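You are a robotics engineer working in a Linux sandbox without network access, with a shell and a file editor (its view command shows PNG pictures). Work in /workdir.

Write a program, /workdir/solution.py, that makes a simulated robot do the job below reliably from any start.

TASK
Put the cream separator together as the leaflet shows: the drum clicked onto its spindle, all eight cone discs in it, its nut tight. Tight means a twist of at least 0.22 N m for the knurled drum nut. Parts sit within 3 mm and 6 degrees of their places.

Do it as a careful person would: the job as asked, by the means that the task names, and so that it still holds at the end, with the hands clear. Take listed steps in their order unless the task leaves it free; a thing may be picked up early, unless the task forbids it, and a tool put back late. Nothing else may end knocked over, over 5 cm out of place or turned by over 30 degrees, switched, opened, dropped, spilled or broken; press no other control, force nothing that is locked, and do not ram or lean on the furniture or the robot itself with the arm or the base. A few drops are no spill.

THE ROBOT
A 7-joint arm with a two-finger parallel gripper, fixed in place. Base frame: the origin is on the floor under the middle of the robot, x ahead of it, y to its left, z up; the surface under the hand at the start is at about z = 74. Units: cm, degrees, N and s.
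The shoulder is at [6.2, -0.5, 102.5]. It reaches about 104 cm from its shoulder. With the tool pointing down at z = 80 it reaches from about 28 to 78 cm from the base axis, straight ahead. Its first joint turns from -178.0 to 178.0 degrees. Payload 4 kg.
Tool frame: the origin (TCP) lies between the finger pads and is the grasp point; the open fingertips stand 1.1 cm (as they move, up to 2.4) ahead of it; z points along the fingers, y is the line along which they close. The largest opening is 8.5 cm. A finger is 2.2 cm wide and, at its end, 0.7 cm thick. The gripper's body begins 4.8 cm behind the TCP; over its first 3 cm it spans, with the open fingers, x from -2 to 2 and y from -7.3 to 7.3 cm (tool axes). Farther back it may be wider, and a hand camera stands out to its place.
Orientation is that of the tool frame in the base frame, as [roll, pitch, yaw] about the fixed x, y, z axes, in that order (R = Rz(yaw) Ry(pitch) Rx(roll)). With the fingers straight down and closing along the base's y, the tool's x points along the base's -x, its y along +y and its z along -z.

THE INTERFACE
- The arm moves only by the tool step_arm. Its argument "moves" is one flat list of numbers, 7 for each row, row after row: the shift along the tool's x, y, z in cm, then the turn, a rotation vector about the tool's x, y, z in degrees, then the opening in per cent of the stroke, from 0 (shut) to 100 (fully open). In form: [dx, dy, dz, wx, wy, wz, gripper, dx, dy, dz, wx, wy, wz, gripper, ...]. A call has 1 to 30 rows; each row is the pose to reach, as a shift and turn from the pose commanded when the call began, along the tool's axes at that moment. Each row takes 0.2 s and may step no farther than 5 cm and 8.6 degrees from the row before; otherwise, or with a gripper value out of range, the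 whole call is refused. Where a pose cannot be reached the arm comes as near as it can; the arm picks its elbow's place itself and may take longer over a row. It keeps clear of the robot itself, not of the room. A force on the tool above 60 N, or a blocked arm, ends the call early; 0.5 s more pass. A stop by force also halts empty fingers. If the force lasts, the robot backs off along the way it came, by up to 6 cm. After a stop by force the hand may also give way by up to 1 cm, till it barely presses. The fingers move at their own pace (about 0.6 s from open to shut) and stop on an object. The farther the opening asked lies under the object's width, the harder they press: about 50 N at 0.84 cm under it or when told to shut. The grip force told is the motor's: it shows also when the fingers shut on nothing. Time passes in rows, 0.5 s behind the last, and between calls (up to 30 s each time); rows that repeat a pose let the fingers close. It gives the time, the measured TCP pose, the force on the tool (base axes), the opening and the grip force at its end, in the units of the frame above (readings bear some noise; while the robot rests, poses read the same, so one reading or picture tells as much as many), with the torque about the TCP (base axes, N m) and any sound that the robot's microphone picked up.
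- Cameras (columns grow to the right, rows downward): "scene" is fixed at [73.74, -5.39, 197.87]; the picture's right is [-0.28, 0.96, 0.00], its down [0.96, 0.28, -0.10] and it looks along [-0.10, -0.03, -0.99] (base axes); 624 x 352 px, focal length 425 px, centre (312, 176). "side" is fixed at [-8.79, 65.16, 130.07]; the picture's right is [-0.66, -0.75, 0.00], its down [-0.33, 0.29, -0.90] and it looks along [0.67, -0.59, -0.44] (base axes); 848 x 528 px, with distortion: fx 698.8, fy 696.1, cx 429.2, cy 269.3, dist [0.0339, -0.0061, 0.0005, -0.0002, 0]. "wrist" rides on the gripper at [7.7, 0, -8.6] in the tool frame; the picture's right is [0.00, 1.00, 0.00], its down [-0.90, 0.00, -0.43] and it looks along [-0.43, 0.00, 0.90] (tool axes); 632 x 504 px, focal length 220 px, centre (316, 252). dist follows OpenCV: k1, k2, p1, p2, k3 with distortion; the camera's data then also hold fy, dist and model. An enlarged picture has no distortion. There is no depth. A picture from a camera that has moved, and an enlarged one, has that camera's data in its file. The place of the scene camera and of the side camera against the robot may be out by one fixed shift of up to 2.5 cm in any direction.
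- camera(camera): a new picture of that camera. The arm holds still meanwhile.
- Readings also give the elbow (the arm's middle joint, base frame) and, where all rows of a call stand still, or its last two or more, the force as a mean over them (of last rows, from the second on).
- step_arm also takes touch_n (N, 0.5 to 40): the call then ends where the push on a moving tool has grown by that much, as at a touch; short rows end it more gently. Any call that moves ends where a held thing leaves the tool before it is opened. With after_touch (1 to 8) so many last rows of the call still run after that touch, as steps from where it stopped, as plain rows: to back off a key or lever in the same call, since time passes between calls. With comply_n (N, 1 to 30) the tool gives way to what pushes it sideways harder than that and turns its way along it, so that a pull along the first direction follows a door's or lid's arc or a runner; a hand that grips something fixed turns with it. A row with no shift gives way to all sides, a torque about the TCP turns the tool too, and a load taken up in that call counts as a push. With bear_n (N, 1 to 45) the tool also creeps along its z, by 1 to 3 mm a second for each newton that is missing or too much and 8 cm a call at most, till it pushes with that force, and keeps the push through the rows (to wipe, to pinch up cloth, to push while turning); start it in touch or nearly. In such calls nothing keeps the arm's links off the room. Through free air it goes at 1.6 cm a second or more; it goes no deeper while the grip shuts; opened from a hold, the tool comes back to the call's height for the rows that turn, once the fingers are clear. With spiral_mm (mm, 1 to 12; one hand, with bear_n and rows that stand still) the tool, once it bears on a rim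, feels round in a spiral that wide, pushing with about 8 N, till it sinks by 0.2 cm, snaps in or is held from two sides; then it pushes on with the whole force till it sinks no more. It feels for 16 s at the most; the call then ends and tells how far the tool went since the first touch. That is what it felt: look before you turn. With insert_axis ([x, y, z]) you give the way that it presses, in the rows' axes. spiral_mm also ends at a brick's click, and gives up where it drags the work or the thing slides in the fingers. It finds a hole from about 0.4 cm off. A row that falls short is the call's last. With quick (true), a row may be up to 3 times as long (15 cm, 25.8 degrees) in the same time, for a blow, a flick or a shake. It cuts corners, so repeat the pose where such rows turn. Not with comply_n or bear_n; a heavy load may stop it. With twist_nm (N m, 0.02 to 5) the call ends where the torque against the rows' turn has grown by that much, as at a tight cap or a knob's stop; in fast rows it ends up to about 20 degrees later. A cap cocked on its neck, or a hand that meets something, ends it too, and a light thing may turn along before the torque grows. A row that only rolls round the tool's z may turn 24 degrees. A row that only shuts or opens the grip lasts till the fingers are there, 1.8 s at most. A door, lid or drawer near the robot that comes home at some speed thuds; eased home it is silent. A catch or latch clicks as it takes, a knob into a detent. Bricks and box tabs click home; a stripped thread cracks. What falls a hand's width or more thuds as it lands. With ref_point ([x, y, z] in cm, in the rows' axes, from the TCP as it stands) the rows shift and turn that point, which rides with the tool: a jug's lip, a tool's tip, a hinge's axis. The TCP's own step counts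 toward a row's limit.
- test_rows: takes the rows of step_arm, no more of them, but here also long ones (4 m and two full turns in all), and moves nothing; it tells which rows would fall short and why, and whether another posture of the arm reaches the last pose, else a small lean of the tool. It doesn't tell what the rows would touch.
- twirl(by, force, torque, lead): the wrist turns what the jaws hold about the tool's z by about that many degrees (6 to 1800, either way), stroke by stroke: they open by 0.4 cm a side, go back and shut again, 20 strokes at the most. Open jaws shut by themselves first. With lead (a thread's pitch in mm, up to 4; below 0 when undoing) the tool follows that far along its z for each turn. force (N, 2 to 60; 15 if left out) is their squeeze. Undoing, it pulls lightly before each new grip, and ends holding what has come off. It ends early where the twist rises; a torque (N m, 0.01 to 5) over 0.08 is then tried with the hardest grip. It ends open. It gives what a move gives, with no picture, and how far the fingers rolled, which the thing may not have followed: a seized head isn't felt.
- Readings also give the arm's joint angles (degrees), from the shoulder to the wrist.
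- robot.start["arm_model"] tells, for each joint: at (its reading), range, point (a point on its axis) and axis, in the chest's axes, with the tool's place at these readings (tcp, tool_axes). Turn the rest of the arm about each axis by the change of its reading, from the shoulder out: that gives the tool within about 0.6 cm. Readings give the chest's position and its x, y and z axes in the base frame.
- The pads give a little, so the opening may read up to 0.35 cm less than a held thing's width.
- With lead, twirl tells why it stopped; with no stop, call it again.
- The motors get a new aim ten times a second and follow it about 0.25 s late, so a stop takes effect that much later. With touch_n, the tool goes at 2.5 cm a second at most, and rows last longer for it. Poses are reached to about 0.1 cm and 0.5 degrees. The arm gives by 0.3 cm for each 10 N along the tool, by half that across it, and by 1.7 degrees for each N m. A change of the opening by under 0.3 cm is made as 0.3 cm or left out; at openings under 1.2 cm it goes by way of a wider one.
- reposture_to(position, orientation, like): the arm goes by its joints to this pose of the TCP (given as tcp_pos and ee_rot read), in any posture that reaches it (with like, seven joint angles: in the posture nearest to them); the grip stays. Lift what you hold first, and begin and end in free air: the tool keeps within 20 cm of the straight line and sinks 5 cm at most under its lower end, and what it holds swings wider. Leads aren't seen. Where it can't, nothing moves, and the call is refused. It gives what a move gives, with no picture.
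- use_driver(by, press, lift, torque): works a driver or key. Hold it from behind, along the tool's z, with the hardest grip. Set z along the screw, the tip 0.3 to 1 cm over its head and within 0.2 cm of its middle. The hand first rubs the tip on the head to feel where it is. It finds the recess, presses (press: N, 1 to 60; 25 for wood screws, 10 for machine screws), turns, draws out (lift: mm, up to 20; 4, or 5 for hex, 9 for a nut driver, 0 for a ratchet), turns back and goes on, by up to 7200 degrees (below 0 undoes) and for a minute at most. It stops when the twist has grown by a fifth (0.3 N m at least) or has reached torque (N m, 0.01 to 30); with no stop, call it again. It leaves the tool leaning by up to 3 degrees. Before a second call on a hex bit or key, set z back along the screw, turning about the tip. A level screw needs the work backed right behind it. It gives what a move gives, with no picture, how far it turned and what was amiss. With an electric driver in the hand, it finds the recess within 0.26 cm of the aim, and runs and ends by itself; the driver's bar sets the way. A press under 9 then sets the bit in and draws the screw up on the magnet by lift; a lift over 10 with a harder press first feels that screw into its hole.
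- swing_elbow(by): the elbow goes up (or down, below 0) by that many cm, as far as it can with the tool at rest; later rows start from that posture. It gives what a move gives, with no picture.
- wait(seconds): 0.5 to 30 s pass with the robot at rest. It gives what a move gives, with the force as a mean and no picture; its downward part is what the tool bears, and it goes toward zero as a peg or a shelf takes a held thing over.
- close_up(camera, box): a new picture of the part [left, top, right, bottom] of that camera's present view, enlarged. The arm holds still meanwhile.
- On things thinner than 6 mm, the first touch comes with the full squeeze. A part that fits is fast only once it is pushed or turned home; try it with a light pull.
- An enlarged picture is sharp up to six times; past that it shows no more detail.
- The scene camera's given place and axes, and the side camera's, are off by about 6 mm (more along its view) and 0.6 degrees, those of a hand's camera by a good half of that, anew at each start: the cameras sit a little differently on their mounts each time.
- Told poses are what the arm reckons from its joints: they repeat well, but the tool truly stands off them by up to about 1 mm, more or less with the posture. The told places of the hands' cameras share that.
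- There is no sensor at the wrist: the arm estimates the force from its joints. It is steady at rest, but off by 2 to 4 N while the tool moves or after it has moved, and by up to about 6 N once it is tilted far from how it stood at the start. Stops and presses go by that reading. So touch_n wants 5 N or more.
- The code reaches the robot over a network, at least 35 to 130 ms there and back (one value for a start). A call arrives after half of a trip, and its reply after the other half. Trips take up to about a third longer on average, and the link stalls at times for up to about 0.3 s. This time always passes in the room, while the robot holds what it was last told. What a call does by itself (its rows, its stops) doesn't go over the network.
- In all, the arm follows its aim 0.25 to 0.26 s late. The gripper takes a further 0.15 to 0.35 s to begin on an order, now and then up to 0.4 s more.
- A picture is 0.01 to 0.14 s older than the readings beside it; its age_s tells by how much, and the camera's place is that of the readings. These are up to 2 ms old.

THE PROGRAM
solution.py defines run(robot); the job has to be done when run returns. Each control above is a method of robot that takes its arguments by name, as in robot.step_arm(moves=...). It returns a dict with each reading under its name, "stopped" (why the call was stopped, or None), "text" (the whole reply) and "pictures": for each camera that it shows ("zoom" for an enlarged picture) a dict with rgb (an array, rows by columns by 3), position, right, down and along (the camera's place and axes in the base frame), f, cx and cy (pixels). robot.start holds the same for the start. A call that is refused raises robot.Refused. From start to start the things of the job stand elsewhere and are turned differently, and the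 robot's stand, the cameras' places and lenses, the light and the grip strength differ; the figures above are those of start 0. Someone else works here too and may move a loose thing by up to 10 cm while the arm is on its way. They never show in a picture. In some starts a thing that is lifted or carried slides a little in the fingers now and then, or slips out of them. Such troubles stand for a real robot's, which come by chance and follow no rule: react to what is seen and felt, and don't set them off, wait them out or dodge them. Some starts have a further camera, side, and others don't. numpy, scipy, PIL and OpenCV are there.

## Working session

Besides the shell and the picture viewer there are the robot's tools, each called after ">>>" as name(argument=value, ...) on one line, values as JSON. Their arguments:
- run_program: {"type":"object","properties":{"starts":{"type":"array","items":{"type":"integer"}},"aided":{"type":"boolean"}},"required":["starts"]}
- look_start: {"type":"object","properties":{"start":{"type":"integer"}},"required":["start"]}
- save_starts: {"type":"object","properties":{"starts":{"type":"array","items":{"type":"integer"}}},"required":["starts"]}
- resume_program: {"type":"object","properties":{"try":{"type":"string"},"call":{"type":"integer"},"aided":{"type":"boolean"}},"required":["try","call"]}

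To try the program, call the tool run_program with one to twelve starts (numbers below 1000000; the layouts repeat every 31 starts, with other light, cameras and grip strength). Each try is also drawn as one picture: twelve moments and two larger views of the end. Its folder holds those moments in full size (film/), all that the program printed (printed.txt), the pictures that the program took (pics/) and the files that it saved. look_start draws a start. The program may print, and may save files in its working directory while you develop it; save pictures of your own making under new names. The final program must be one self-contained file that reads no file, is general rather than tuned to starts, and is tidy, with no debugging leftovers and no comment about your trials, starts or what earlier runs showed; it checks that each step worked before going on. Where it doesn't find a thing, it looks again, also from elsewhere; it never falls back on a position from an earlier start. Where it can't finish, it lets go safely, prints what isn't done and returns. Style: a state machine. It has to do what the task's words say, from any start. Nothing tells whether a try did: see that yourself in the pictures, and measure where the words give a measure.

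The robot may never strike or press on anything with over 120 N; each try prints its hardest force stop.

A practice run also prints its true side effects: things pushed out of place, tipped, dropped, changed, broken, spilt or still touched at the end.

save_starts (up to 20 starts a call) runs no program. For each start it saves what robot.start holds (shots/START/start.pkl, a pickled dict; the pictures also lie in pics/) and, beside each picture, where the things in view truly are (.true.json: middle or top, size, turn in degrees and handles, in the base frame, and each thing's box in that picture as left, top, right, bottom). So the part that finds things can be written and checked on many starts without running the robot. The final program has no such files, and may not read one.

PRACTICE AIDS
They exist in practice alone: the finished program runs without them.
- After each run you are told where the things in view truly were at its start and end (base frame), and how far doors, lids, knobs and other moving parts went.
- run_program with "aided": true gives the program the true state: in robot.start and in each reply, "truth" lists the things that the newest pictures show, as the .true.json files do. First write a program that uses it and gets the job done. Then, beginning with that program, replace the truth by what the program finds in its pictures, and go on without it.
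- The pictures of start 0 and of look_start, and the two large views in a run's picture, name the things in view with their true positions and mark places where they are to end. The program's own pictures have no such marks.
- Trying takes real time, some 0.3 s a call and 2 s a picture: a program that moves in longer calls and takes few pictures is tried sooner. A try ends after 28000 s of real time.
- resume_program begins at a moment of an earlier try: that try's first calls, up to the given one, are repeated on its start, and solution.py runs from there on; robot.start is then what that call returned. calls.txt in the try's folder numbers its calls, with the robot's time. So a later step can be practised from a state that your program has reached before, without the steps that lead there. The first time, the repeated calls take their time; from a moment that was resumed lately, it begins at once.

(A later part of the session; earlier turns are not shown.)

View /workdir/v/a.png

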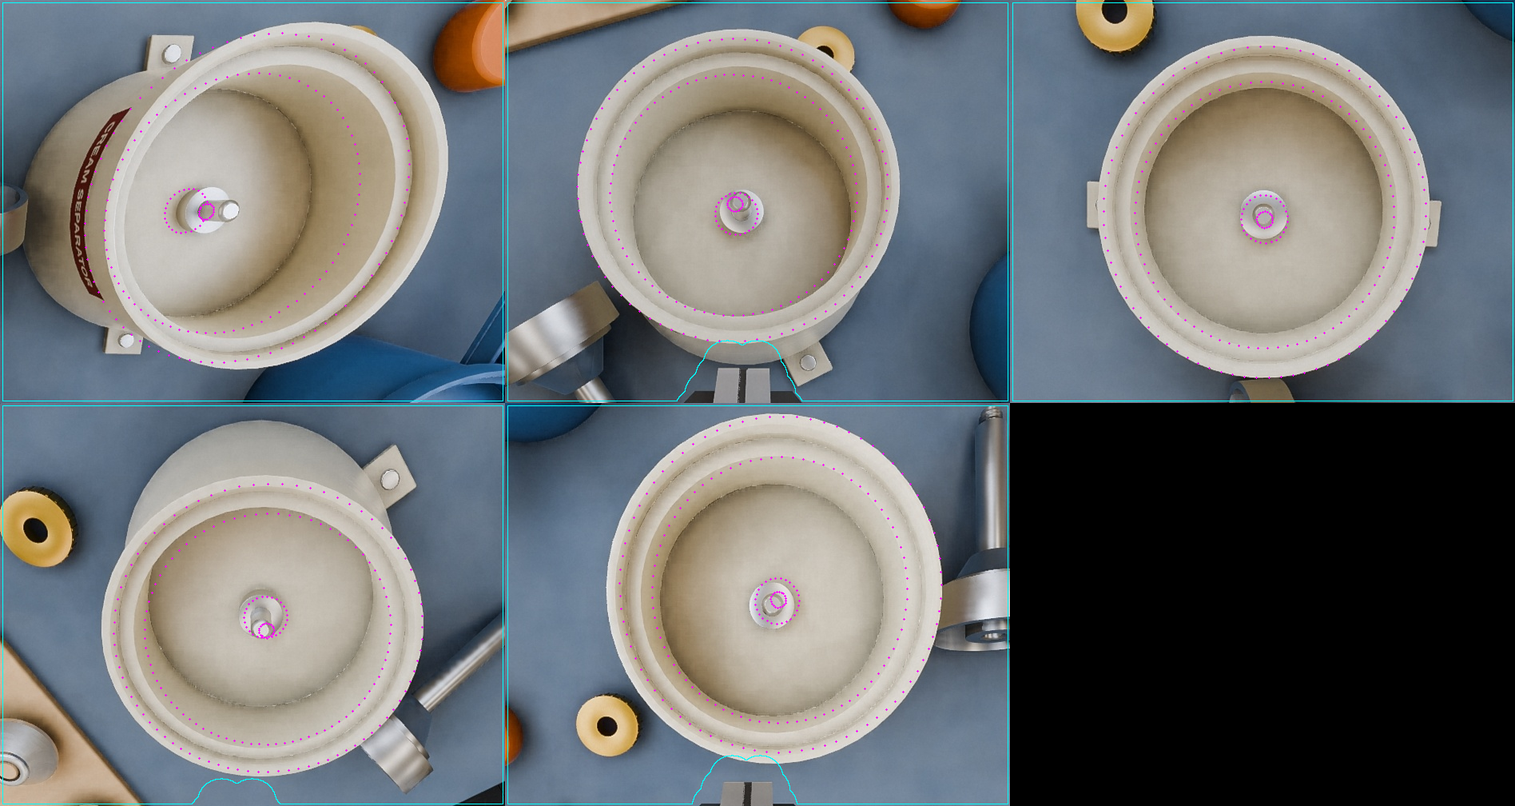

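```bash
cd /workdir && ls && wc -l src/*.py && cat build.sh sab.sh
```

```text
__pycache__
build.sh
cal0.npy
dev.py
drumax.npy
e1.py
ed.py
ends.py
exp.py
lg.sh
m1.py
m2.py
m3.py
m4.py
m5.py
m6.py
meas.py
mkexp.py
mont.py
pics
rl.py
runs
sab.sh
scenes
scn.py
shots
show.py
sm.py
sm2.py
solution.py
solution_keep.py
src
src_ctx2
src_v19
src_v20
st.py
start0
t1.py
t10.py
t11.py
t12.py
t13.py
t14.py
t15.py
t16.py
t17.py
t18.py
t19.py
t2.py
t3.py
t4.py
t5.py
t6.py
t7.py
t8.py
t9.py
v
    47 src/dev0.py
    28 src/dev1.py
   414 src/p1_shapes.py
   369 src/p2_vision.py
   330 src/p3_survey.py
   173 src/p4_arm.py
   226 src/p5_plan.py
   486 src/p6_job.py
   156 src/z_debug.py
  2229 total
#!/bin/bash
# ./build.sh [final]
cd /workdir
if [ "$1" = final ]; then cat src/p[1-9]*.py > solution.py; else cat src/p[1-9]*.py src/z_debug.py > solution.py; fi
python3 -m py_compile solution.py && wc -l solution.py
#!/bin/bash
# ./sab.sh "dict(group='A')"
cd /workdir; ./build.sh >/dev/null; sed -i "s/^#SABHOOK/SAB = $1/" solution.py; python3 -m py_compile solution.py && grep -n "^SAB =" solution.py
```

```bash
cd /workdir && cat src/p1_shapes.py
```

```text
"""Assembles the cream separator as its leaflet shows.

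Every part is a body of revolution. The hand camera finds the parts by their round edges, measures
how each one sits in the fingers and checks where it ends up. Units: cm, degrees, N.
"""
import itertools
from contextlib import suppress
from dataclasses import dataclass, field, replace
from enum import Enum, auto
from functools import cached_property, lru_cache

import cv2
import numpy as np
from numpy.lib.stride_tricks import sliding_window_view
from scipy import ndimage
from scipy.spatial.transform import Rotation

TABLE = 74.0
FULL_OPENING = 8.52
UP = np.array([0.0, 0.0, 1.0])
DOWN = np.diag([-1.0, 1.0, -1.0])


class Setback(Exception):
    """A step did not work; it may be tried again."""


# ---------------------------------------------------------------- geometry

def about_z(angle):
    c, s = np.cos(np.radians(angle)), np.sin(np.radians(angle))
    return np.array([[c, -s, 0], [s, c, 0], [0, 0, 1.0]])


def about_y(angle):
    c, s = np.cos(np.radians(angle)), np.sin(np.radians(angle))
    return np.array([[c, 0, s], [0, 1.0, 0], [-s, 0, c]])


def turn(vector):
    return Rotation.from_rotvec(vector, degrees=True).as_matrix()


def turn_vector(matrix):
    return Rotation.from_matrix(matrix).as_rotvec(degrees=True)


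def unit(vector):
    return vector / np.maximum(np.linalg.norm(vector, axis=-1, keepdims=True), 1e-9)


def wrap(angle):
    return (angle + 180.0) % 360.0 - 180.0


def bearing(vector):
    return np.degrees(np.arctan2(vector[1], vector[0]))


def angle_between(a, b):
    return np.degrees(np.arccos(np.clip(a @ b, -1, 1)))


def swing(a, b):
    """The shortest turn that takes direction a to direction b."""
    return turn(unit(np.cross(a, b)) * angle_between(a, b))


def circle(radius, height, angles):
    angles = np.radians(angles)
    return np.stack([radius * np.cos(angles), radius * np.sin(angles), np.full(len(angles), height)], 1)


@dataclass(frozen=True, eq=False)
class Pose:
    R: np.ndarray
    p: np.ndarray

    def __mul__(self, other):
        return Pose(self.R @ other.R, self.R @ other.p + self.p)

    @property
    def axis(self):
        return self.R[:, 2]

    @property
    def tilt(self):
        return angle_between(self.axis, UP)

    def inverse(self):
        return Pose(self.R.T, -self.R.T @ self.p)

    def to_world(self, points):
        return np.asarray(points) @ self.R.T + self.p

    def to_local(self, points):
        return (np.asarray(points) - self.p) @ self.R

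    def shifted(self, shift):
        return Pose(self.R, self.p + shift)

    def raised(self, height):
        return self.shifted(height * UP)

    def spun(self, angle):
        return Pose(self.R @ about_z(angle), self.p)

    def about(self, point):
        """The same turn, made about a point."""
        return self.shifted(point - self.R @ point)

    def gap(self, other):
        """Distance and angle to another pose."""
        return np.linalg.norm(other.p - self.p), np.linalg.norm(turn_vector(self.R.T @ other.R))

    def toward(self, other, share):
        return Pose(self.R @ turn(share * turn_vector(self.R.T @ other.R)), self.p + share * (other.p - self.p))


def upright(x, y, z, yaw=0.0):
    return Pose(about_z(yaw), np.array([x, y, z], float))


# ---------------------------------------------------------------- the parts

@dataclass(eq=False)
class Block:
    """A box that stands on the level of its pose."""
    pose: Pose
    size: tuple

    def corners(self):
        return self.pose.to_world(np.array(list(itertools.product((-0.5, 0.5), (-0.5, 0.5), (0, 1)))) * self.size)

    @property
    def top(self):
        return self.corners()[:, 2].max()

    def long_edges(self):
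        """Points on the two upper edges that run along its x."""
        return self.pose.to_world(np.array(list(itertools.product(np.arange(-0.48, 0.5, 0.25 / self.size[0]), (-0.5, 0.5), [1]))) * self.size)

    def distance(self, points):
        beyond = np.abs(self.pose.to_local(points) - self.size[2] / 2 * UP) - np.array(self.size) / 2
        return np.linalg.norm(np.maximum(beyond, 0), axis=-1) + np.minimum(beyond.max(-1), 0)


@dataclass(frozen=True)
class Grip:
    """Where the pads take a part: across it, or by its wall at a radius."""
    height: float           # of the place of contact over the part's foot
    width: float
    bite: float             # how far the fingertips reach past that place
    squeeze: float = 1.0    # how far under the width the jaws are driven
    radius: float = 0.0
    gap: float = 0.6        # between the part and each open finger
    corner: float = 0.0     # how far that place lies off the middle of a leaning pad, toward its lower corner
    leans: tuple = (0, 8, 16, 24, 32, 40)
    cost: float = 0.0       # more for a grip that is only a makeshift

    @property
    def open(self):
        return min(self.width + 2 * self.gap, FULL_OPENING)


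@dataclass(eq=False)
class Nose:
    """What tells a part's heading: points that show a colour, and points beside them that do not."""
    colour: str
    on: np.ndarray
    beside: np.ndarray


@dataclass(eq=False)
class Shape:
    """A body of revolution, in (radius, height) pairs from the middle of its foot."""
    name: str
    outline: list                                  # its section
    marks: list = field(default_factory=list)      # the round edges that show best from above
    rims: list = field(default_factory=list)       # further round edges
    flanks: list = field(default_factory=list)     # straight sides, whose silhouettes show
    colour: str = 'steel'
    patch: tuple = (0.0, 0.0)                      # a circle that shows the colour
    grips: list = field(default_factory=list)
    blocks: list = field(default_factory=list)     # what sticks out of it
    nose: Nose = None

    CELL = 0.04
    BORDER = 3.0

    def __post_init__(self):
        section = np.array(self.outline, float)
        self.radius, self.height = section.max(0)
        cells = np.zeros((int((self.height + 2 * self.BORDER) / self.CELL),
                          int((self.radius + self.BORDER) / self.CELL)), np.uint8)
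        cv2.fillPoly(cells, [np.round((section + [0, self.BORDER]) / self.CELL).astype(np.int32)], 1)
        self.field = self.CELL * (ndimage.distance_transform_edt(cells == 0) - ndimage.distance_transform_edt(cells))
        self.skin = np.concatenate([circle(r, z, np.arange(0, 360, 30 if r > 2 else 90)) for r, z in self.hull()]
                                   + [block.corners() for block in self.blocks])
        rows, cols = np.nonzero(cells)
        self.weight_height = np.average(rows, weights=cols) * self.CELL - self.BORDER
        self.foot = max(r for r, z in self.outline if z == 0)
        self.toppling = np.degrees(np.arctan2(self.foot, self.weight_height))
        self.reversible = np.allclose(sorted(self.outline), sorted((r, self.height - z) for r, z in self.outline))
        self.lying = self.tilt_on_its_side()

    @staticmethod
    def hull_sides(points):
        corners = cv2.convexHull(np.float32(points))[:, 0]
        return zip(corners, np.roll(corners, -1, 0))

    def hull(self):
        """Points round the section, 2 cm apart at most."""
        return [a + (b - a) * share for a, b in self.hull_sides(self.outline)
                for share in np.arange(0, 1, 1 / np.ceil(np.linalg.norm(b - a) / 2))]

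    def tilt_on_its_side(self):
        """The tilt at which it lies most firmly on its side, or None."""
        margin, tilt = max(
            (min((weight - a) @ unit(b - a), (weight - b) @ unit(a - b)), 90 - np.degrees(np.arctan((b - a)[0] / (b - a)[1])))
            for a, b in self.hull_sides(self.outline + [(0, 0), (0, self.height)])
            for weight in [np.array([0, self.weight_height])] if a[1] != b[1] and min(a[0], b[0]) > 0)
        return tilt if margin > 0.3 else None

    def rests(self):
        """The poses in which it can rest on a level at z = 0: upright, on its side and upside down."""
        tilts = [0] + [self.lying] * (self.lying is not None) + [180] * (not self.reversible)
        turns = [about_y(tilt) @ about_z(180) for tilt in tilts]
        return [Pose(R, -(self.skin @ R[2]).min() * UP) for R in turns]

    def attitudes(self, step):
        """Turns that point its axis in all directions, about so many degrees apart."""
        tilts = np.linspace(0, 180, 2 * int(90 / step) + 1)
        return [about_z(yaw) @ about_y(tilt) for tilt in tilts[tilts < (91 if self.reversible else 181)]
                for yaw in np.linspace(0, 360, int(360 * np.sin(np.radians(tilt)) / step) + 1, endpoint=False)]

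    @cached_property
    def traced(self):
        """The same shape, with all its corners and sides as edges."""
        sides = [sorted(side, key=lambda end: end[1]) for side in zip(self.outline, self.outline[1:])]
        return replace(self, marks=[corner for corner in self.outline if corner[0]], rims=[],
                       flanks=[(a, b) for a, b in sides if b[1] - a[1] > 0.5])

    def surface(self, spacing):
        """Points all over it, about so far apart."""
        section = [a + (b - a) * share for a, b in zip(np.array(self.outline), np.roll(self.outline, -1, 0))
                   for share in np.arange(0, 1, 1 / np.ceil(np.linalg.norm(b - a) / spacing))]
        return np.concatenate([circle(r, z, np.linspace(0, 360, int(6.3 * r / spacing) + 4)) for r, z in section])

    def distance(self, points):
        """Signed distance of points, given in the part's frame, from its surface."""
        rows = (points[..., 2] + self.BORDER) / self.CELL
        cols = np.hypot(points[..., 0], points[..., 1]) / self.CELL
        near_rows = np.clip(rows, 0, self.field.shape[0] - 1)
        near_cols = np.minimum(cols, self.field.shape[1] - 1)
        beyond = self.CELL * np.hypot(rows - near_rows, cols - near_cols)
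        distance = self.field[np.rint(near_rows).astype(int), np.rint(near_cols).astype(int)] + 0.9 * beyond
        return np.min([distance] + [block.distance(points) for block in self.blocks], axis=0)


def leans(least, most):
    return tuple(range(least, most + 1, 8))


def seat_lip(top):
    """The stepped rim of a stacking part, from its outer wall over to its inner wall."""
    return [(6.05, top - 0.9), (6.72, top - 0.9), (6.72, top), (6.42, top), (6.26, top - 0.28),
            (6.26, top - 0.8), (5.7, top - 0.8)]


def channel(colour, floor):
    """A spout's channel, as an obstacle and as a sign of its heading."""
    def strips(*sides):
        return np.array([(x, y, floor + 0.6) for x in np.arange(7.5, 10.3, 0.4) for y in sides])
    return dict(blocks=[Block(upright(8.3, 0, floor), (4.6, 2.0, 1.2))],
                nose=Nose(colour, strips(-0.9, -0.6, -0.2, 0.2, 0.6, 0.9), strips(-2, -1.6, -1.3, 1.3, 1.6, 2)))


def cone_disc(top):
    return [(0.86, top), (1.24, top), (1.38, top - 0.14), (1.38, 1.72), (2.72, 0.35), (2.72, 0), (2.3, 0), (0.86, 1.5)]


HOUSING = Shape(
    'housing',
    [(0, 0), (7.55, 0), (7.55, 1), (6.8, 6), (6.8, 10.32), (6.42, 10.32), (6.26, 10.05), (6.26, 9.5), (5.6, 9.5),
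     (5.6, 6), (1.1, 6), (1.1, 6.28), (0.5, 6.28), (0.5, 7.72), (0.36, 7.86), (0, 7.86)],
    marks=[(6.8, 10.32), (5.6, 9.5), (1.1, 6.28)], rims=[(0.36, 7.86)], colour='ivory', patch=(5.9, 9.5),
    blocks=[Block(upright(0, 0, 0, 90), (18.8, 2.3, 0.6))],
    nose=Nose('red', *(np.concatenate([circle(6.85, z, angles) for z in (6.9, 7.3, 7.7, 8.1)])
                       for angles in (np.arange(-37, 38, 2), np.r_[-57:-38:2, 39:58:2]))))
DRUM = Shape(
    'drum base',
    [(0, 1.9), (0.5, 1.9), (0.5, 0.08), (1.38, 0.08), (1.38, 1.8), (3.18, 1.8), (3.18, 0), (3.55, 0), (3.55, 2.4),
     (2.8, 2.4), (2.8, 2.8), (2.3, 2.8), (1.16, 4.5), (0.78, 4.5), (0.78, 11.7), (0.58, 11.7), (0.58, 12.48),
     (0.48, 12.6), (0, 12.6)],
    marks=[(3.54, 2.39), (2.81, 2.79), (2.29, 2.77), (1.16, 4.5)],
    rims=[(3.53, 0.06), (3.18, 0.05), (1.38, 0.08), (0.78, 11.7), (0.48, 12.6)],
    flanks=[((3.54, 0), (3.54, 2.4)), ((2.29, 2.77), (1.16, 4.5)), ((0.78, 4.5), (0.78, 11.7))], patch=(3.2, 2.4),
    grips=[Grip(8.5, 1.56, 1.5, leans=leans(0, 16)), Grip(7.2, 1.56, 1.0, leans=leans(26, 106)),
           Grip(6.2, 1.56, 0.8, gap=0.5, leans=leans(50, 106), cost=1)])
RING = Shape(
    'rubber ring', [(2.98, 0), (3.55, 0), (3.55, 0.5), (2.98, 0.5)],
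    marks=[(3.55, 0.5), (2.98, 0.5)], rims=[(3.55, 0), (2.98, 0)], colour='red', patch=(3.27, 0.5),
    grips=[Grip(0.25, 0.75, 0.4, radius=3.24, gap=0.35, corner=0.5, leans=(36, 40, 44)),
           Grip(0.32, 0.7, 0.2, radius=3.26, gap=0.35, leans=leans(0, 24), cost=2)])
DISC = Shape(
    'cone disc', cone_disc(2.2),
    marks=[(0.86, 2.2), (1.23, 2.18), (2.7, 0.35)], rims=[(2.7, 0)], flanks=[((2.7, 0.35), (1.38, 1.72))],
    patch=(1.9, 1.2),
    grips=[Grip(0.17, 5.44, 0.55, squeeze=0.9), Grip(1.9, 2.76, 0.2, squeeze=0.7, leans=leans(0, 16), cost=2),
           Grip(0.17, 5.44, 0.5, squeeze=0.9, leans=leans(52, 180), cost=1)])
NECKED = Shape(
    'necked disc', cone_disc(3.7),
    marks=[(0.86, 3.7), (1.26, 3.68), (2.72, 0.33)], rims=[(2.72, 0)],
    flanks=[((2.72, 0.35), (1.38, 1.72)), ((1.38, 1.72), (1.38, 3.56))], colour='red', patch=(2.1, 1.0),
    grips=[Grip(2.8, 2.76, 0.8, squeeze=0.5), Grip(3.0, 2.76, 0.4, squeeze=0.5, leans=leans(48, 112), cost=1),
           Grip(0.17, 5.44, 0.5, squeeze=0.9, leans=leans(52, 180), cost=2)])
HOOD = Shape(
    'drum hood', [(3.1, 0), (3.4, 0), (3.4, 5.3), (1.8, 7.48), (1.8, 8.8), (1.48, 8.8), (1.48, 7.2), (3.1, 5.1)],
    marks=[(1.8, 8.8), (1.48, 8.8), (3.4, 5.3)], rims=[(1.8, 7.48), (3.4, 0)],
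    flanks=[((3.4, 0), (3.4, 5.3)), ((3.4, 5.3), (1.8, 7.48))], patch=(1.64, 8.8),
    grips=[Grip(8.2, 3.6, 0.55), Grip(4.0, 6.8, 0.9, leans=leans(36, 180), cost=1)])
NUT = Shape(
    'drum nut', [(0.64, 0), (1.9, 0), (1.9, 1.28), (0.64, 1.28)],
    marks=[(1.9, 1.28), (0.64, 1.28)], rims=[(1.9, 0), (0.64, 0)], colour='brass', patch=(1.3, 1.28),
    grips=[Grip(0.75, 3.8, 0.5), Grip(0.64, 3.8, 0.4, leans=leans(26, 90), cost=1)])
MILK = Shape(
    'milk spout', [(5.7, 0), (6.05, 0)] + seat_lip(8.4) + [(5.7, 5.5), (2.28, 7.4), (2.28, 7.1), (5.7, 5.2)],
    marks=[(6.72, 8.4), (5.7, 7.6), (2.28, 7.4)], rims=[(6.05, 0)], flanks=[((6.05, 0), (6.05, 7.5))],
    colour='blue', patch=(3.6, 6.7), grips=[Grip(7.6, 1.02, 0.9, radius=6.21, leans=leans(0, 64))], **channel('blue', 5.3))
CREAM = Shape(
    'cream spout', [(2.28, 0), (6.05, 0)] + seat_lip(3.6) + [(5.7, 0.3), (2.28, 0.3)],
    marks=[(6.72, 3.6), (5.7, 2.8), (2.28, 0.28)], rims=[(6.05, 0)], colour='yellow', patch=(3.6, 0.3),
    grips=[Grip(2.8, 1.02, 1.3, radius=6.21, leans=leans(0, 56))], **channel('yellow', 0.9))
CHAMBER = Shape(
    'float chamber',
    [(0, 0), (6.05, 0)] + seat_lip(3.8) + [(5.7, 0.3), (2.94, 0.3), (2.94, 1), (2.66, 1), (2.66, 0.3), (0, 0.3)],
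    marks=[(6.72, 3.8), (6.08, 3.02), (2.94, 1)], rims=[(2.66, 1), (6.05, 0)], colour='white', patch=(4.0, 0.3),
    grips=[Grip(3.0, 1.02, 1.3, radius=6.21, leans=leans(0, 56))])
FLOAT = Shape(
    'float', [(0, 0), (2.2, 0), (2.4, 0.2), (2.4, 2), (2.2, 2.2), (0, 2.2)],
    marks=[(2.4, 2.0)], rims=[(2.2, 2.2), (2.4, 0.2)], flanks=[((2.4, 0.2), (2.4, 2))],
    colour='orange', patch=(1.2, 2.2),
    grips=[Grip(1.5, 4.8, 0.5, squeeze=0.4), Grip(1.3, 4.8, 0.4, squeeze=0.4, leans=leans(26, 90), cost=1)])
TANK = Shape(
    'milk tank',
    [(0, 0), (6.05, 0), (6.05, 1), (8.22, 4), (8.22, 8.5), (7.92, 8.5), (7.92, 4.09), (5.82, 1.17), (5.8, 0.3),
     (1.03, 0.3), (1.03, 1.95), (0.79, 2.04), (0.6, 1.7), (0.6, 0.3), (0, 0.3)],
    marks=[(8.22, 8.48), (7.92, 8.47), (1.03, 1.92)], rims=[(7.92, 4.09), (5.82, 1.17), (0.79, 2.04)],
    colour='white', patch=(3.0, 0.3), grips=[Grip(7.2, 0.5, 1.8, radius=8.05, gap=0.8, leans=leans(0, 64))])
PLUG = Shape(
    'plug', [(0, 0), (0.4, 0), (0.52, 0.2), (0.52, 7), (1.1, 7), (1.1, 9.02), (0.9, 9.2), (0, 9.2)],
    marks=[(1.1, 9.02)], rims=[(0.9, 9.2), (1.1, 7)], flanks=[((1.1, 7), (1.1, 9.02)), ((0.52, 2.4), (0.52, 7))],
    colour='green', patch=(0.45, 9.2), grips=[Grip(8.1, 2.2, 1.1), Grip(8.0, 2.2, 0.25, leans=leans(28, 84), cost=2)])

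# The heights over the table at which the parts stand on the board.
BOARD_TOP = 0.8
BOARD_MARGIN = 3.85     # round the middles of the outer racks
ON_BOARD = {RING: 1.8, DISC: 2.0, NECKED: 2.0, PLUG: BOARD_TOP}
PEG = Shape('peg', [(0, 0), (1.23, 0), (1.23, 3.65), (0.78, 3.65), (0.78, 4.3), (0, 4.3)])
PLUG_HOLDER = Shape('plug holder', [(0, 0), (1.2, 0), (1.2, 3), (0, 3)])
RAIL, RAIL_OFFSET = (7.7, 0.5, 1.8), 1.75
TABLE_WIDTH = 130.0
IVORY = np.array([1.04, 1.0, 0.96])     # the housing's colour, without its brightness
LEAFLET_WIDTH, LEAFLET_LENGTH, LEAFLET_LEAN = 42.4, 30.6, 30.0


@dataclass(eq=False)
class Body:
    """A part in a place. A spout's channel and the housing's label lie along its x."""
    shape: Shape
    pose: Pose

    @property
    def middle(self):
        return self.pose.to_world([0, 0, self.shape.height / 2])

    @property
    def top(self):
        return self.pose.to_world(self.shape.skin)[:, 2].max()

    def distance(self, points):
        return self.shape.distance(self.pose.to_local(points))


# ---------------------------------------------------------------- the hand

def fingertip(opening):
    """How far the fingertips stand ahead of the TCP."""
    return np.sqrt(5.75 ** 2 - (3.7 - (FULL_OPENING - opening) / 2) ** 2) - 3.3


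@lru_cache(maxsize=64)
def hand_balls(opening):
    """The fingers and the rest of the hand, as two arrays of balls (x, y, z, radius) in the tool frame."""
    tip, half = fingertip(opening), opening / 2
    crank = np.radians(40.06 - 6.9) - np.arcsin((half - 0.56) / 5.75)
    crank_end = np.array([3.06 + 3.17 * np.cos(crank), -8.35 + 3.17 * np.sin(crank)])
    knuckle, heel = np.array([half + 2.3, tip - 5.0]), np.array([half + 0.76, tip - 4.45])
    fingers, rest = [], []
    for side in (-1, 1):
        for x, back in itertools.product((-0.75, 0, 0.75), (0.35, 1.0, 1.7, 2.4, 3.1)):
            fingers.append((x, side * (half + 0.35), tip - back, 0.35))
            fingers.append((x, side * (half + 0.3 + 0.2 * back), tip - back, 0.35))
        for a, b, wide, radius in ((crank_end, knuckle, 0.6, 0.75), (knuckle, heel, 0.6, 0.75),
                                   (heel, np.array([1.32, -7.75]), 1.35, 0.55)):
            for x, (y, z) in itertools.product((-wide, wide), np.linspace(a, b, 5)):
                rest.append((x, side * y, z, radius))
    rest += [(0, y, -6.4, 1.6) for y in (-1.5, 0, 1.5)]
    rest += [(*point, 1.3) for point in circle(2.6, -9.1, np.arange(0, 360, 45))]
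    rest += [(0, 0, z, 4.2) for z in np.arange(-12.5, -29, -3)] + [(0, y, -31, 4.6) for y in (-2, 2)]
    rest += [(-4.4, y, z, 1.4) for y in (-0.7, 0.7) for z in (-9.5, -11, -12.5)]
    rest += [(8.5, 0, -9.9, 2.1), (5.6, 0, -11.6, 0.9)] + [(6.4, y, -16, 2.0) for y in (-3, 0, 3)]
    return np.array(fingers), np.array(rest)
```

```bash
cd /workdir && cat src/p2_vision.py
```

```text
# ---------------------------------------------------------------- pictures

def told_camera(data):
    left, _, right = np.linalg.svd(np.array([data['right'], data['down'], data['along']], float).T)
    return Pose(left @ right, np.array(data['position'], float))


def tool_pose(reply):
    return Pose(Rotation.from_euler('xyz', reply['ee_rot'], degrees=True).as_matrix(), np.array(reply['tcp_pos'], float))


class Mount:
    """Where the hand camera sits on the tool: as told, and how far it truly stands off that."""

    def __init__(self, reading, picture):
        self.told = tool_pose(reading).inverse() * told_camera(picture)
        self.error = Pose(np.eye(3), np.zeros(3))
        self.gains = np.ones(3, np.float32)     # what takes the cast out of its colours

    @property
    def pose(self):
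        return self.told * self.error


class Picture:
    """A picture of the hand camera."""

    def __init__(self, data, mount, opening):
        self.mount = mount
        self.hand = told_camera(data) * mount.told.inverse()
        self.rgb = np.asarray(data['rgb'])[..., :3]
        self.smooth = cv2.GaussianBlur(self.rgb.astype(np.float32), (0, 0), 1.0)
        self.f = data['f']
        self.centre = np.array([data['cx'], data['cy']]) - 0.5
        self.size = np.array(self.rgb.shape[1::-1])
        self.free = self.free_of_hand(opening)

    @property
    def camera(self):
        return self.hand * self.mount.pose

    def pixels(self, seen):
        return self.centre + self.f * seen[..., :2] / np.maximum(seen[..., 2:], 0.1)

    def project(self, points):
        return self.pixels(self.camera.to_local(points))

    def scale(self, point):
        """Pixels for each cm at a point."""
        return self.f / max(self.camera.to_local(point)[2], 5.0)

    def free_of_hand(self, opening):
        """The mask of the pixels that the fingers leave free."""
        free = np.ones(self.rgb.shape[:2], np.uint8)
        balls = np.concatenate(hand_balls(opening))
        balls = np.concatenate([balls[balls[:, 2] > -8], [(0, y, -6.5, 1.5) for y in np.arange(-6, 6.1)]])
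        seen = self.mount.pose.to_local(balls[:, :3])
        for pixel, depth, radius in zip(self.pixels(seen), seen[:, 2], balls[:, 3]):
            if depth > 1:
                cv2.circle(free, tuple(int(v) for v in pixel), int(self.f * (radius + 0.22) / depth) + 1, 0, -1)
        free[:3], free[-3:], free[:, :3], free[:, -3:] = 0, 0, 0, 0
        return free

    def shows(self, pixels):
        return self.lookup(self.free, pixels) > 0

    def lookup(self, image, pixels):
        at = np.clip(np.rint(pixels), 0, self.size - 1).astype(int)
        return image[at[..., 1], at[..., 0]]

    def sample(self, pixels):
        """Colours at a two-dimensional array of pixel positions."""
        pixels = pixels.astype(np.float32)
        return cv2.remap(self.smooth, pixels[..., 0], pixels[..., 1], cv2.INTER_LINEAR, borderMode=cv2.BORDER_REPLICATE)

    def colours(self, pixels):
        return self.sample(pixels) * self.mount.gains

    def unhidden(self, points, bodies):
        """Which of the points are in view, with the bodies in the way."""
        return self.shows(self.project(points)) & in_sight(points, self.camera.p, bodies)


def in_sight(points, eye, bodies):
    """Which of the points none of the bodies hides from an eye."""
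    seen = np.ones(len(points), bool)
    rays = points[:, None] + unit(eye - points)[:, None] * (0.2 * 1.09 ** np.arange(52))[:, None]
    for body in bodies:
        if np.linalg.norm(rays[::4, ::4] - body.middle, axis=2).min() < body.shape.radius + body.shape.height:
            seen &= body.distance(rays).min(1) > -0.07
    return seen


def edge_field(image, floor):
    """Edge strength (0 to 1) and direction, as the cosine and sine of twice its angle."""
    gx, gy = (cv2.Sobel(image, cv2.CV_32F, *order, scale=0.125) for order in ((1, 0), (0, 1)))
    xx, yy, xy = (gx * gx).sum(2), (gy * gy).sum(2), (gx * gy).sum(2)
    total = xx + yy + floor ** 2
    return (xx - yy) / total, 2 * xy / total


def model_edges(body, eye, spacing=0.25):
    """Points on a body's round edges and silhouettes as seen from the point eye, and their directions."""
    shape, points, directions = body.shape, [], []
    for radius, height in shape.marks + shape.rims:
        count = int(np.clip(2 * np.pi * radius / spacing, 5 / spacing, 80))
        angles = np.arange(count) * 360 / count
        points.append(circle(radius, height, angles))
        directions.append(circle(1, 0, angles + 90))
    local = body.pose.to_local(eye)
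    for (r0, z0), (r1, z1) in shape.flanks:
        cosine = (r0 + (r1 - r0) * (local[2] - z0) / (z1 - z0)) / max(np.hypot(*local[:2]), 1e-6)
        if abs(cosine) < 0.95:
            sides = bearing(local) + np.degrees(np.arccos(cosine)) * np.array([-1, 1])
            for a, b in zip(circle(r0, z0, sides), circle(r1, z1, sides)):
                shares = np.linspace(0.1, 0.9, max(2, round((z1 - z0) / spacing)))
                points.append(a + shares[:, None] * (b - a))
                directions.append(np.tile(unit(b - a), (len(shares), 1)))
    return body.pose.to_world(np.concatenate(points)), np.concatenate(directions) @ body.pose.R.T


def edge_normals(picture, points, directions):
    along = unit(picture.project(points + 0.01 * directions) - picture.project(points))
    return along[..., ::-1] * [1, -1]


def visible_edges(picture, body, others=(), spacing=0.25):
    """The model's edge points that are in view, with their normals in the picture."""
    points, directions = model_edges(body, picture.camera.p, spacing)
    seen = picture.unhidden(points, [body, *others])
    return points[seen], edge_normals(picture, points, directions)[seen]


def in_view(picture, body, others):
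    """The share of a body's main edges that the picture should show."""
    points = body.pose.to_world(np.concatenate([circle(*mark, np.arange(0, 360, 20)) for mark in body.shape.marks]))
    return picture.unhidden(points, others).mean()


def find_edges(picture, points, normals, reach):
    """The offset in pixels of the likeliest edge along each normal, and its weight (0 to 1)."""
    steps = np.arange(-np.ceil(reach) - 2, np.ceil(reach) + 2.1, 0.5)
    lines = picture.project(points)[:, None] + steps[:, None] * normals[:, None]
    aside = 1.5 * (normals[:, ::-1] * [1, -1])[:, None]
    colours = (picture.sample(lines - aside) + picture.sample(lines) + picture.sample(lines + aside)) / 3
    slope = np.linalg.norm(colours[:, 2:] - colours[:, :-2], axis=2)
    before, here, after = slope[:, :-2], slope[:, 1:-1], slope[:, 2:]
    peak = (here >= before) & (here > after) & (here > 1.5)
    strength = here / (here + 6)
    best = np.argmax(peak * strength * np.exp(-(steps[2:-2] / (reach + 1)) ** 2), axis=1)
    at = np.arange(len(points)), best
    fine = 0.25 * (before[at] - after[at]) / np.minimum(before[at] - 2 * here[at] + after[at], -1e-6)
    return steps[2:-2][best] + np.clip(fine, -0.25, 0.25), peak[at] * strength[at]


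@dataclass
class Fit:
    body: Body
    support: float      # the share of the model's edges that the pictures bear out
    count: int          # how many edge points were in view
    quality: float      # how sharply and how closely they do so, less where there are few


def fit(body, pictures, slack, others=(), reach=0.4, free_mount=False):
    """Moves a body until its edges lie on those of the pictures.

    slack tells how far it may be off: along its x, y and z, and about its x and y.
    With free_mount the camera's place on the tool is corrected as well.
    """
    first, mount = body.pose, pictures[0].mount
    pivot = Pose(np.eye(3), np.array([0, 0, np.mean([z for _, z in body.shape.marks])]))
    first_error = mount.error
    spread = np.array([*slack, *([0.5] * 3 + [0.6] * 3 if free_mount else [])], float)

    def poses(state):
        pose = first * pivot * Pose(turn([*state[3:5], 0]), state[:3]) * pivot.inverse()
        return pose, first_error * Pose(turn(state[8:]), state[5:8]) if free_mount else first_error

    state = np.zeros(len(spread))
    for width in np.geomspace(reach, 0.05, 6):
        pose, mount.error = poses(state)
        body = Body(body.shape, pose)
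        found = []
        for picture in pictures:
            points, normals = visible_edges(picture, body, others)
            if len(points) >= 8:
                scale = picture.scale(body.middle)
                offsets, weights = find_edges(picture, points, normals, max(2.0, width * scale))
                targets = picture.project(points) + offsets[:, None] * normals
                found.append((picture, pose.to_local(points), normals, targets, weights, max(scale, 15.0)))
        if not found:
            return Fit(body, 0.0, 0, 0.0)

        def misses(trial):
            trial_pose, error = poses(trial)
            return np.concatenate([
                ((picture.pixels((picture.hand * mount.told * error).to_local(trial_pose.to_world(local))) - targets)
                 * normals).sum(1) / scale for picture, local, normals, targets, _, scale in found])

        weights = np.concatenate([entry[4] for entry in found])
        for _ in range(3):
            miss = misses(state)
            slopes = np.stack([(misses(state + step) - miss) / 1e-3 for step in 1e-3 * np.eye(len(state))], 1)
            trust = weights / (1 + (miss / (0.5 * width)) ** 2) / (0.1 + width) ** 2
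            state -= np.linalg.solve(slopes.T @ (trust[:, None] * slopes) + np.diag(spread ** -2),
                                     slopes.T @ (trust * miss) + state / spread ** 2)
    miss = np.abs(misses(state))
    pose, mount.error = poses(state)
    return Fit(Body(body.shape, pose), np.mean((miss < 0.06) & (weights > 0.25)), len(miss),
               np.sum(weights * np.exp(-(miss / 0.05) ** 2)) / (len(miss) + 10))


def agreement(picture, points, normals, blur):
    """How well the picture shows edges with these normals at the points, give or take so many cm."""
    cosine, sine = blurred_field(picture, blur * picture.scale(points.reshape(-1, 3).mean(0)))
    pixels, nx, ny = picture.project(points), normals[..., 0], normals[..., 1]
    return picture.lookup(cosine, pixels) * (nx * nx - ny * ny) + picture.lookup(sine, pixels) * 2 * nx * ny


def shift_scores(body, pictures, shifts, others, blur):
    """How well a body's edges show (0 to 1) at each of the shifts."""
    total, count = np.zeros(len(shifts)), 0
    for picture in pictures:
        points, normals = visible_edges(picture, body, others, spacing=0.5)
        if len(points) >= 8:
            total += agreement(picture, points + shifts[:, None], normals, blur).sum(1)
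            count += len(points)
    return total / max(count, 1)


def best_shift(body, pictures, shifts, others=(), blur=0.12):
    """A body at the shift at which its edges show best, and its score."""
    scores = shift_scores(body, pictures, shifts, others, blur)
    return Body(body.shape, body.pose.shifted(shifts[np.argmax(scores)])), scores.max()


def likeliest(trials, pictures, others, blur, count):
    """The best few guesses from pairs of a body and the shifts at which it is tried."""
    guesses = []
    for body, shifts in trials:
        scores = shift_scores(body, pictures, shifts, others, blur)
        for _ in range(3):
            best = np.argmax(scores)
            guesses.append((scores[best], Body(body.shape, body.pose.shifted(shifts[best]))))
            scores[np.linalg.norm(shifts - shifts[best], axis=1) < 3 * blur] = -1
    return distinct(guesses, 3 * blur, count)


def distinct(guesses, apart, count):
    """The best few bodies from pairs of a score and a body, no more than two of them in one place."""
    chosen = []
    for _, guess in sorted(guesses, key=lambda entry: -entry[0]):
        if len(chosen) < count and sum(np.linalg.norm(guess.middle - other.middle) < apart for other in chosen) < 2:
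            chosen.append(guess)
    return chosen


class Space:
    """A box of cells round a place, in which a part is tried in every pose in which it would touch something."""

    def __init__(self, shape, point, reach, things):
        self.shape = shape
        self.size = np.hypot(shape.radius, shape.height / 2)
        self.blur = 0.1 + 0.04 * self.size
        self.cell = 1.3 * self.blur
        self.margin = int(self.size / self.cell) + 2
        column = np.linspace([*point[:2], TABLE], [*point[:2], TABLE + 33], 12)
        things = [thing for thing in things if thing.distance(column).min() < 1.4 * reach + self.size]
        self.bodies = [thing for thing in things if isinstance(thing, Body)]
        low = np.array([*(point[:2] - reach), TABLE])
        high = np.array([*(point[:2] + reach), max([TABLE + BOARD_TOP] + [body.top for body in self.bodies]) + self.size])
        axes = (np.arange(a - self.margin * self.cell, b + self.margin * self.cell, self.cell) for a, b in zip(low, high))
        self.cells = np.stack(np.meshgrid(*axes, indexing='ij'), -1)
        gaps = np.min([self.cells[..., 2] - TABLE] + [thing.distance(self.cells) for thing in things], axis=0)
        self.gaps = sliding_window_view(np.int8(np.clip(10 * gaps / self.cell, -99, 99)), np.array(gaps.shape) - 2 * self.margin)
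        self.middle = np.array([*point[:2], max(point[2], TABLE + self.size / 2)])

    def steps(self, points):
        return np.rint((points - self.middle) / self.cell).astype(int)

    def evidence(self, picture):
        """How well each cell shows an edge that may be the part's, for each of eight directions in the picture."""
        scale = picture.scale(self.middle)
        cosine, sine = blurred_field(picture, self.blur * scale)
        ways = np.float32([(x * cosine + y * sine) / np.maximum(1, np.hypot(cosine, sine))
                           for x, y, _ in circle(1, 0, np.arange(0, 360, 45))])
        brush = cv2.getStructuringElement(cv2.MORPH_ELLIPSE, (2 * int((self.blur + 0.25) * scale) + 1,) * 2)
        known = np.zeros(ways.shape, np.uint8)
        for body in self.bodies:
            points, normals = visible_edges(picture, Body(body.shape.traced, body.pose), self.bodies)
            cols, rows = np.rint(picture.project(points)).astype(int).T
            known[(way_of(normals) + [[-1], [0], [1]]) % 8, rows, cols] = 1
        ways *= 1 - 0.85 * (ways > 0) * np.float32([cv2.dilate(way, brush) for way in known])
        if self.shape.colour != 'steel':
            ways *= 0.2 + 0.8 * cv2.dilate(np.float32(has_colour(picture.smooth * picture.mount.gains, self.shape.colour)), brush)
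        pixels = picture.project(self.cells)
        return np.array([picture.lookup(way, pixels).ravel() for way in ways])

    def spread_edges(self, picture, body):
        """A body's edge points and their normals, thinned out where the picture shows them crowded."""
        points, normals = visible_edges(picture, body, spacing=1.5 * self.cell)
        squares = np.floor(picture.project(points) / (1.7 * self.cell * picture.scale(self.middle))) @ [1, 1000]
        kept = np.unique(squares[::-1], return_index=True)[1]
        return points[::-1][kept], normals[::-1][kept]

    def guesses(self, pictures, count):
        """The poses whose edges the pictures show best."""
        shape, cells = self.shape, self.cells.reshape(-1, 3)
        strides = np.array([np.prod(self.cells.shape[1:3]), self.cells.shape[2], 1])
        evidence, surface, found = [self.evidence(picture) for picture in pictures], shape.surface(2.5 * self.cell), []
        for R in shape.attitudes(np.degrees(2.2 * self.blur / self.size)):
            body = Body(shape, Pose(R, self.middle - shape.height / 2 * R[:, 2]))
            least = self.gaps[tuple(self.steps(body.pose.to_world(surface)).T + self.margin)].min(0)
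            places = (np.argwhere((least > -13) & (least < 6)) + self.margin) @ strides
            scores, seen = np.zeros(len(places)), 1
            for picture, volumes in zip(pictures, evidence):
                points, normals = self.spread_edges(picture, body)
                scores += volumes.take((way_of(normals) * len(cells) + self.steps(points) @ strides)[:, None] + places).sum(0)
                seen += len(points)
            for _ in range(3 * bool(len(places))):
                best = cells[places[np.argmax(scores)]]
                found.append((scores.max() / np.sqrt(seen), Body(shape, body.pose.shifted(best - self.middle))))
                scores[np.linalg.norm(cells[places] - best, axis=1) < self.size / 2] = -1
        return distinct(found, self.size / 3, count)


def way_of(normals):
    """The number of the nearest of eight directions."""
    return np.rint(np.arctan2(normals[:, 1], normals[:, 0]) * 8 / np.pi).astype(int) % 8




def best_fits(guesses, pictures, slack, others=(), reach=0.3):
    """The fits that start from the guesses, the best first."""
    fits = sorted((fit(guess, pictures, slack, others, reach) for guess in guesses), key=lambda found: -found.quality)
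    fits[:2] = [max(found, fit(found.body, pictures, slack, others, 0.2), key=lambda entry: entry.quality) for found in fits[:2]]
    return sorted(fits, key=lambda found: -found.quality)


def line_up(body, pictures):
    """Shifts a body, and the camera on the tool, so that several pictures roughly agree on its place."""
    mount, rows, shifts = pictures[0].mount, [], []
    for picture in pictures:
        camera = picture.camera
        sight = body.middle - camera.p
        across = camera.R[:2, :2] - np.outer(sight[:2], camera.R[2, :2]) / sight[2]
        rows.append(np.c_[np.eye(2), -across])
        shifts.append((best_shift(body, [picture], level_shifts(2.0, 0.1))[0].pose.p - body.pose.p)[:2])
    solution = np.linalg.lstsq(np.concatenate(rows), np.concatenate(shifts), rcond=None)[0]
    mount.error = mount.error * upright(*solution[2:], 0)
    return Body(body.shape, body.pose.shifted([*solution[:2], 0]))


def blurred_field(picture, width):
    """The picture's edge field, spread over so many pixels."""
    width = max(1, int(round(width)))
    cache = picture.__dict__.setdefault('fields', {})
    if width not in cache:
        parts = edge_field(picture.smooth, 3.0)
        cache[width] = [cv2.GaussianBlur(part, (0, 0), width) * picture.free * max(1.0, width / 2) for part in parts]
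    return cache[width]


def level_shifts(reach, step):
    steps = np.arange(-reach, reach + step / 2, step)
    return np.array([(x, y, 0.0) for x in steps for y in steps if np.hypot(x, y) <= reach + step / 2])
```

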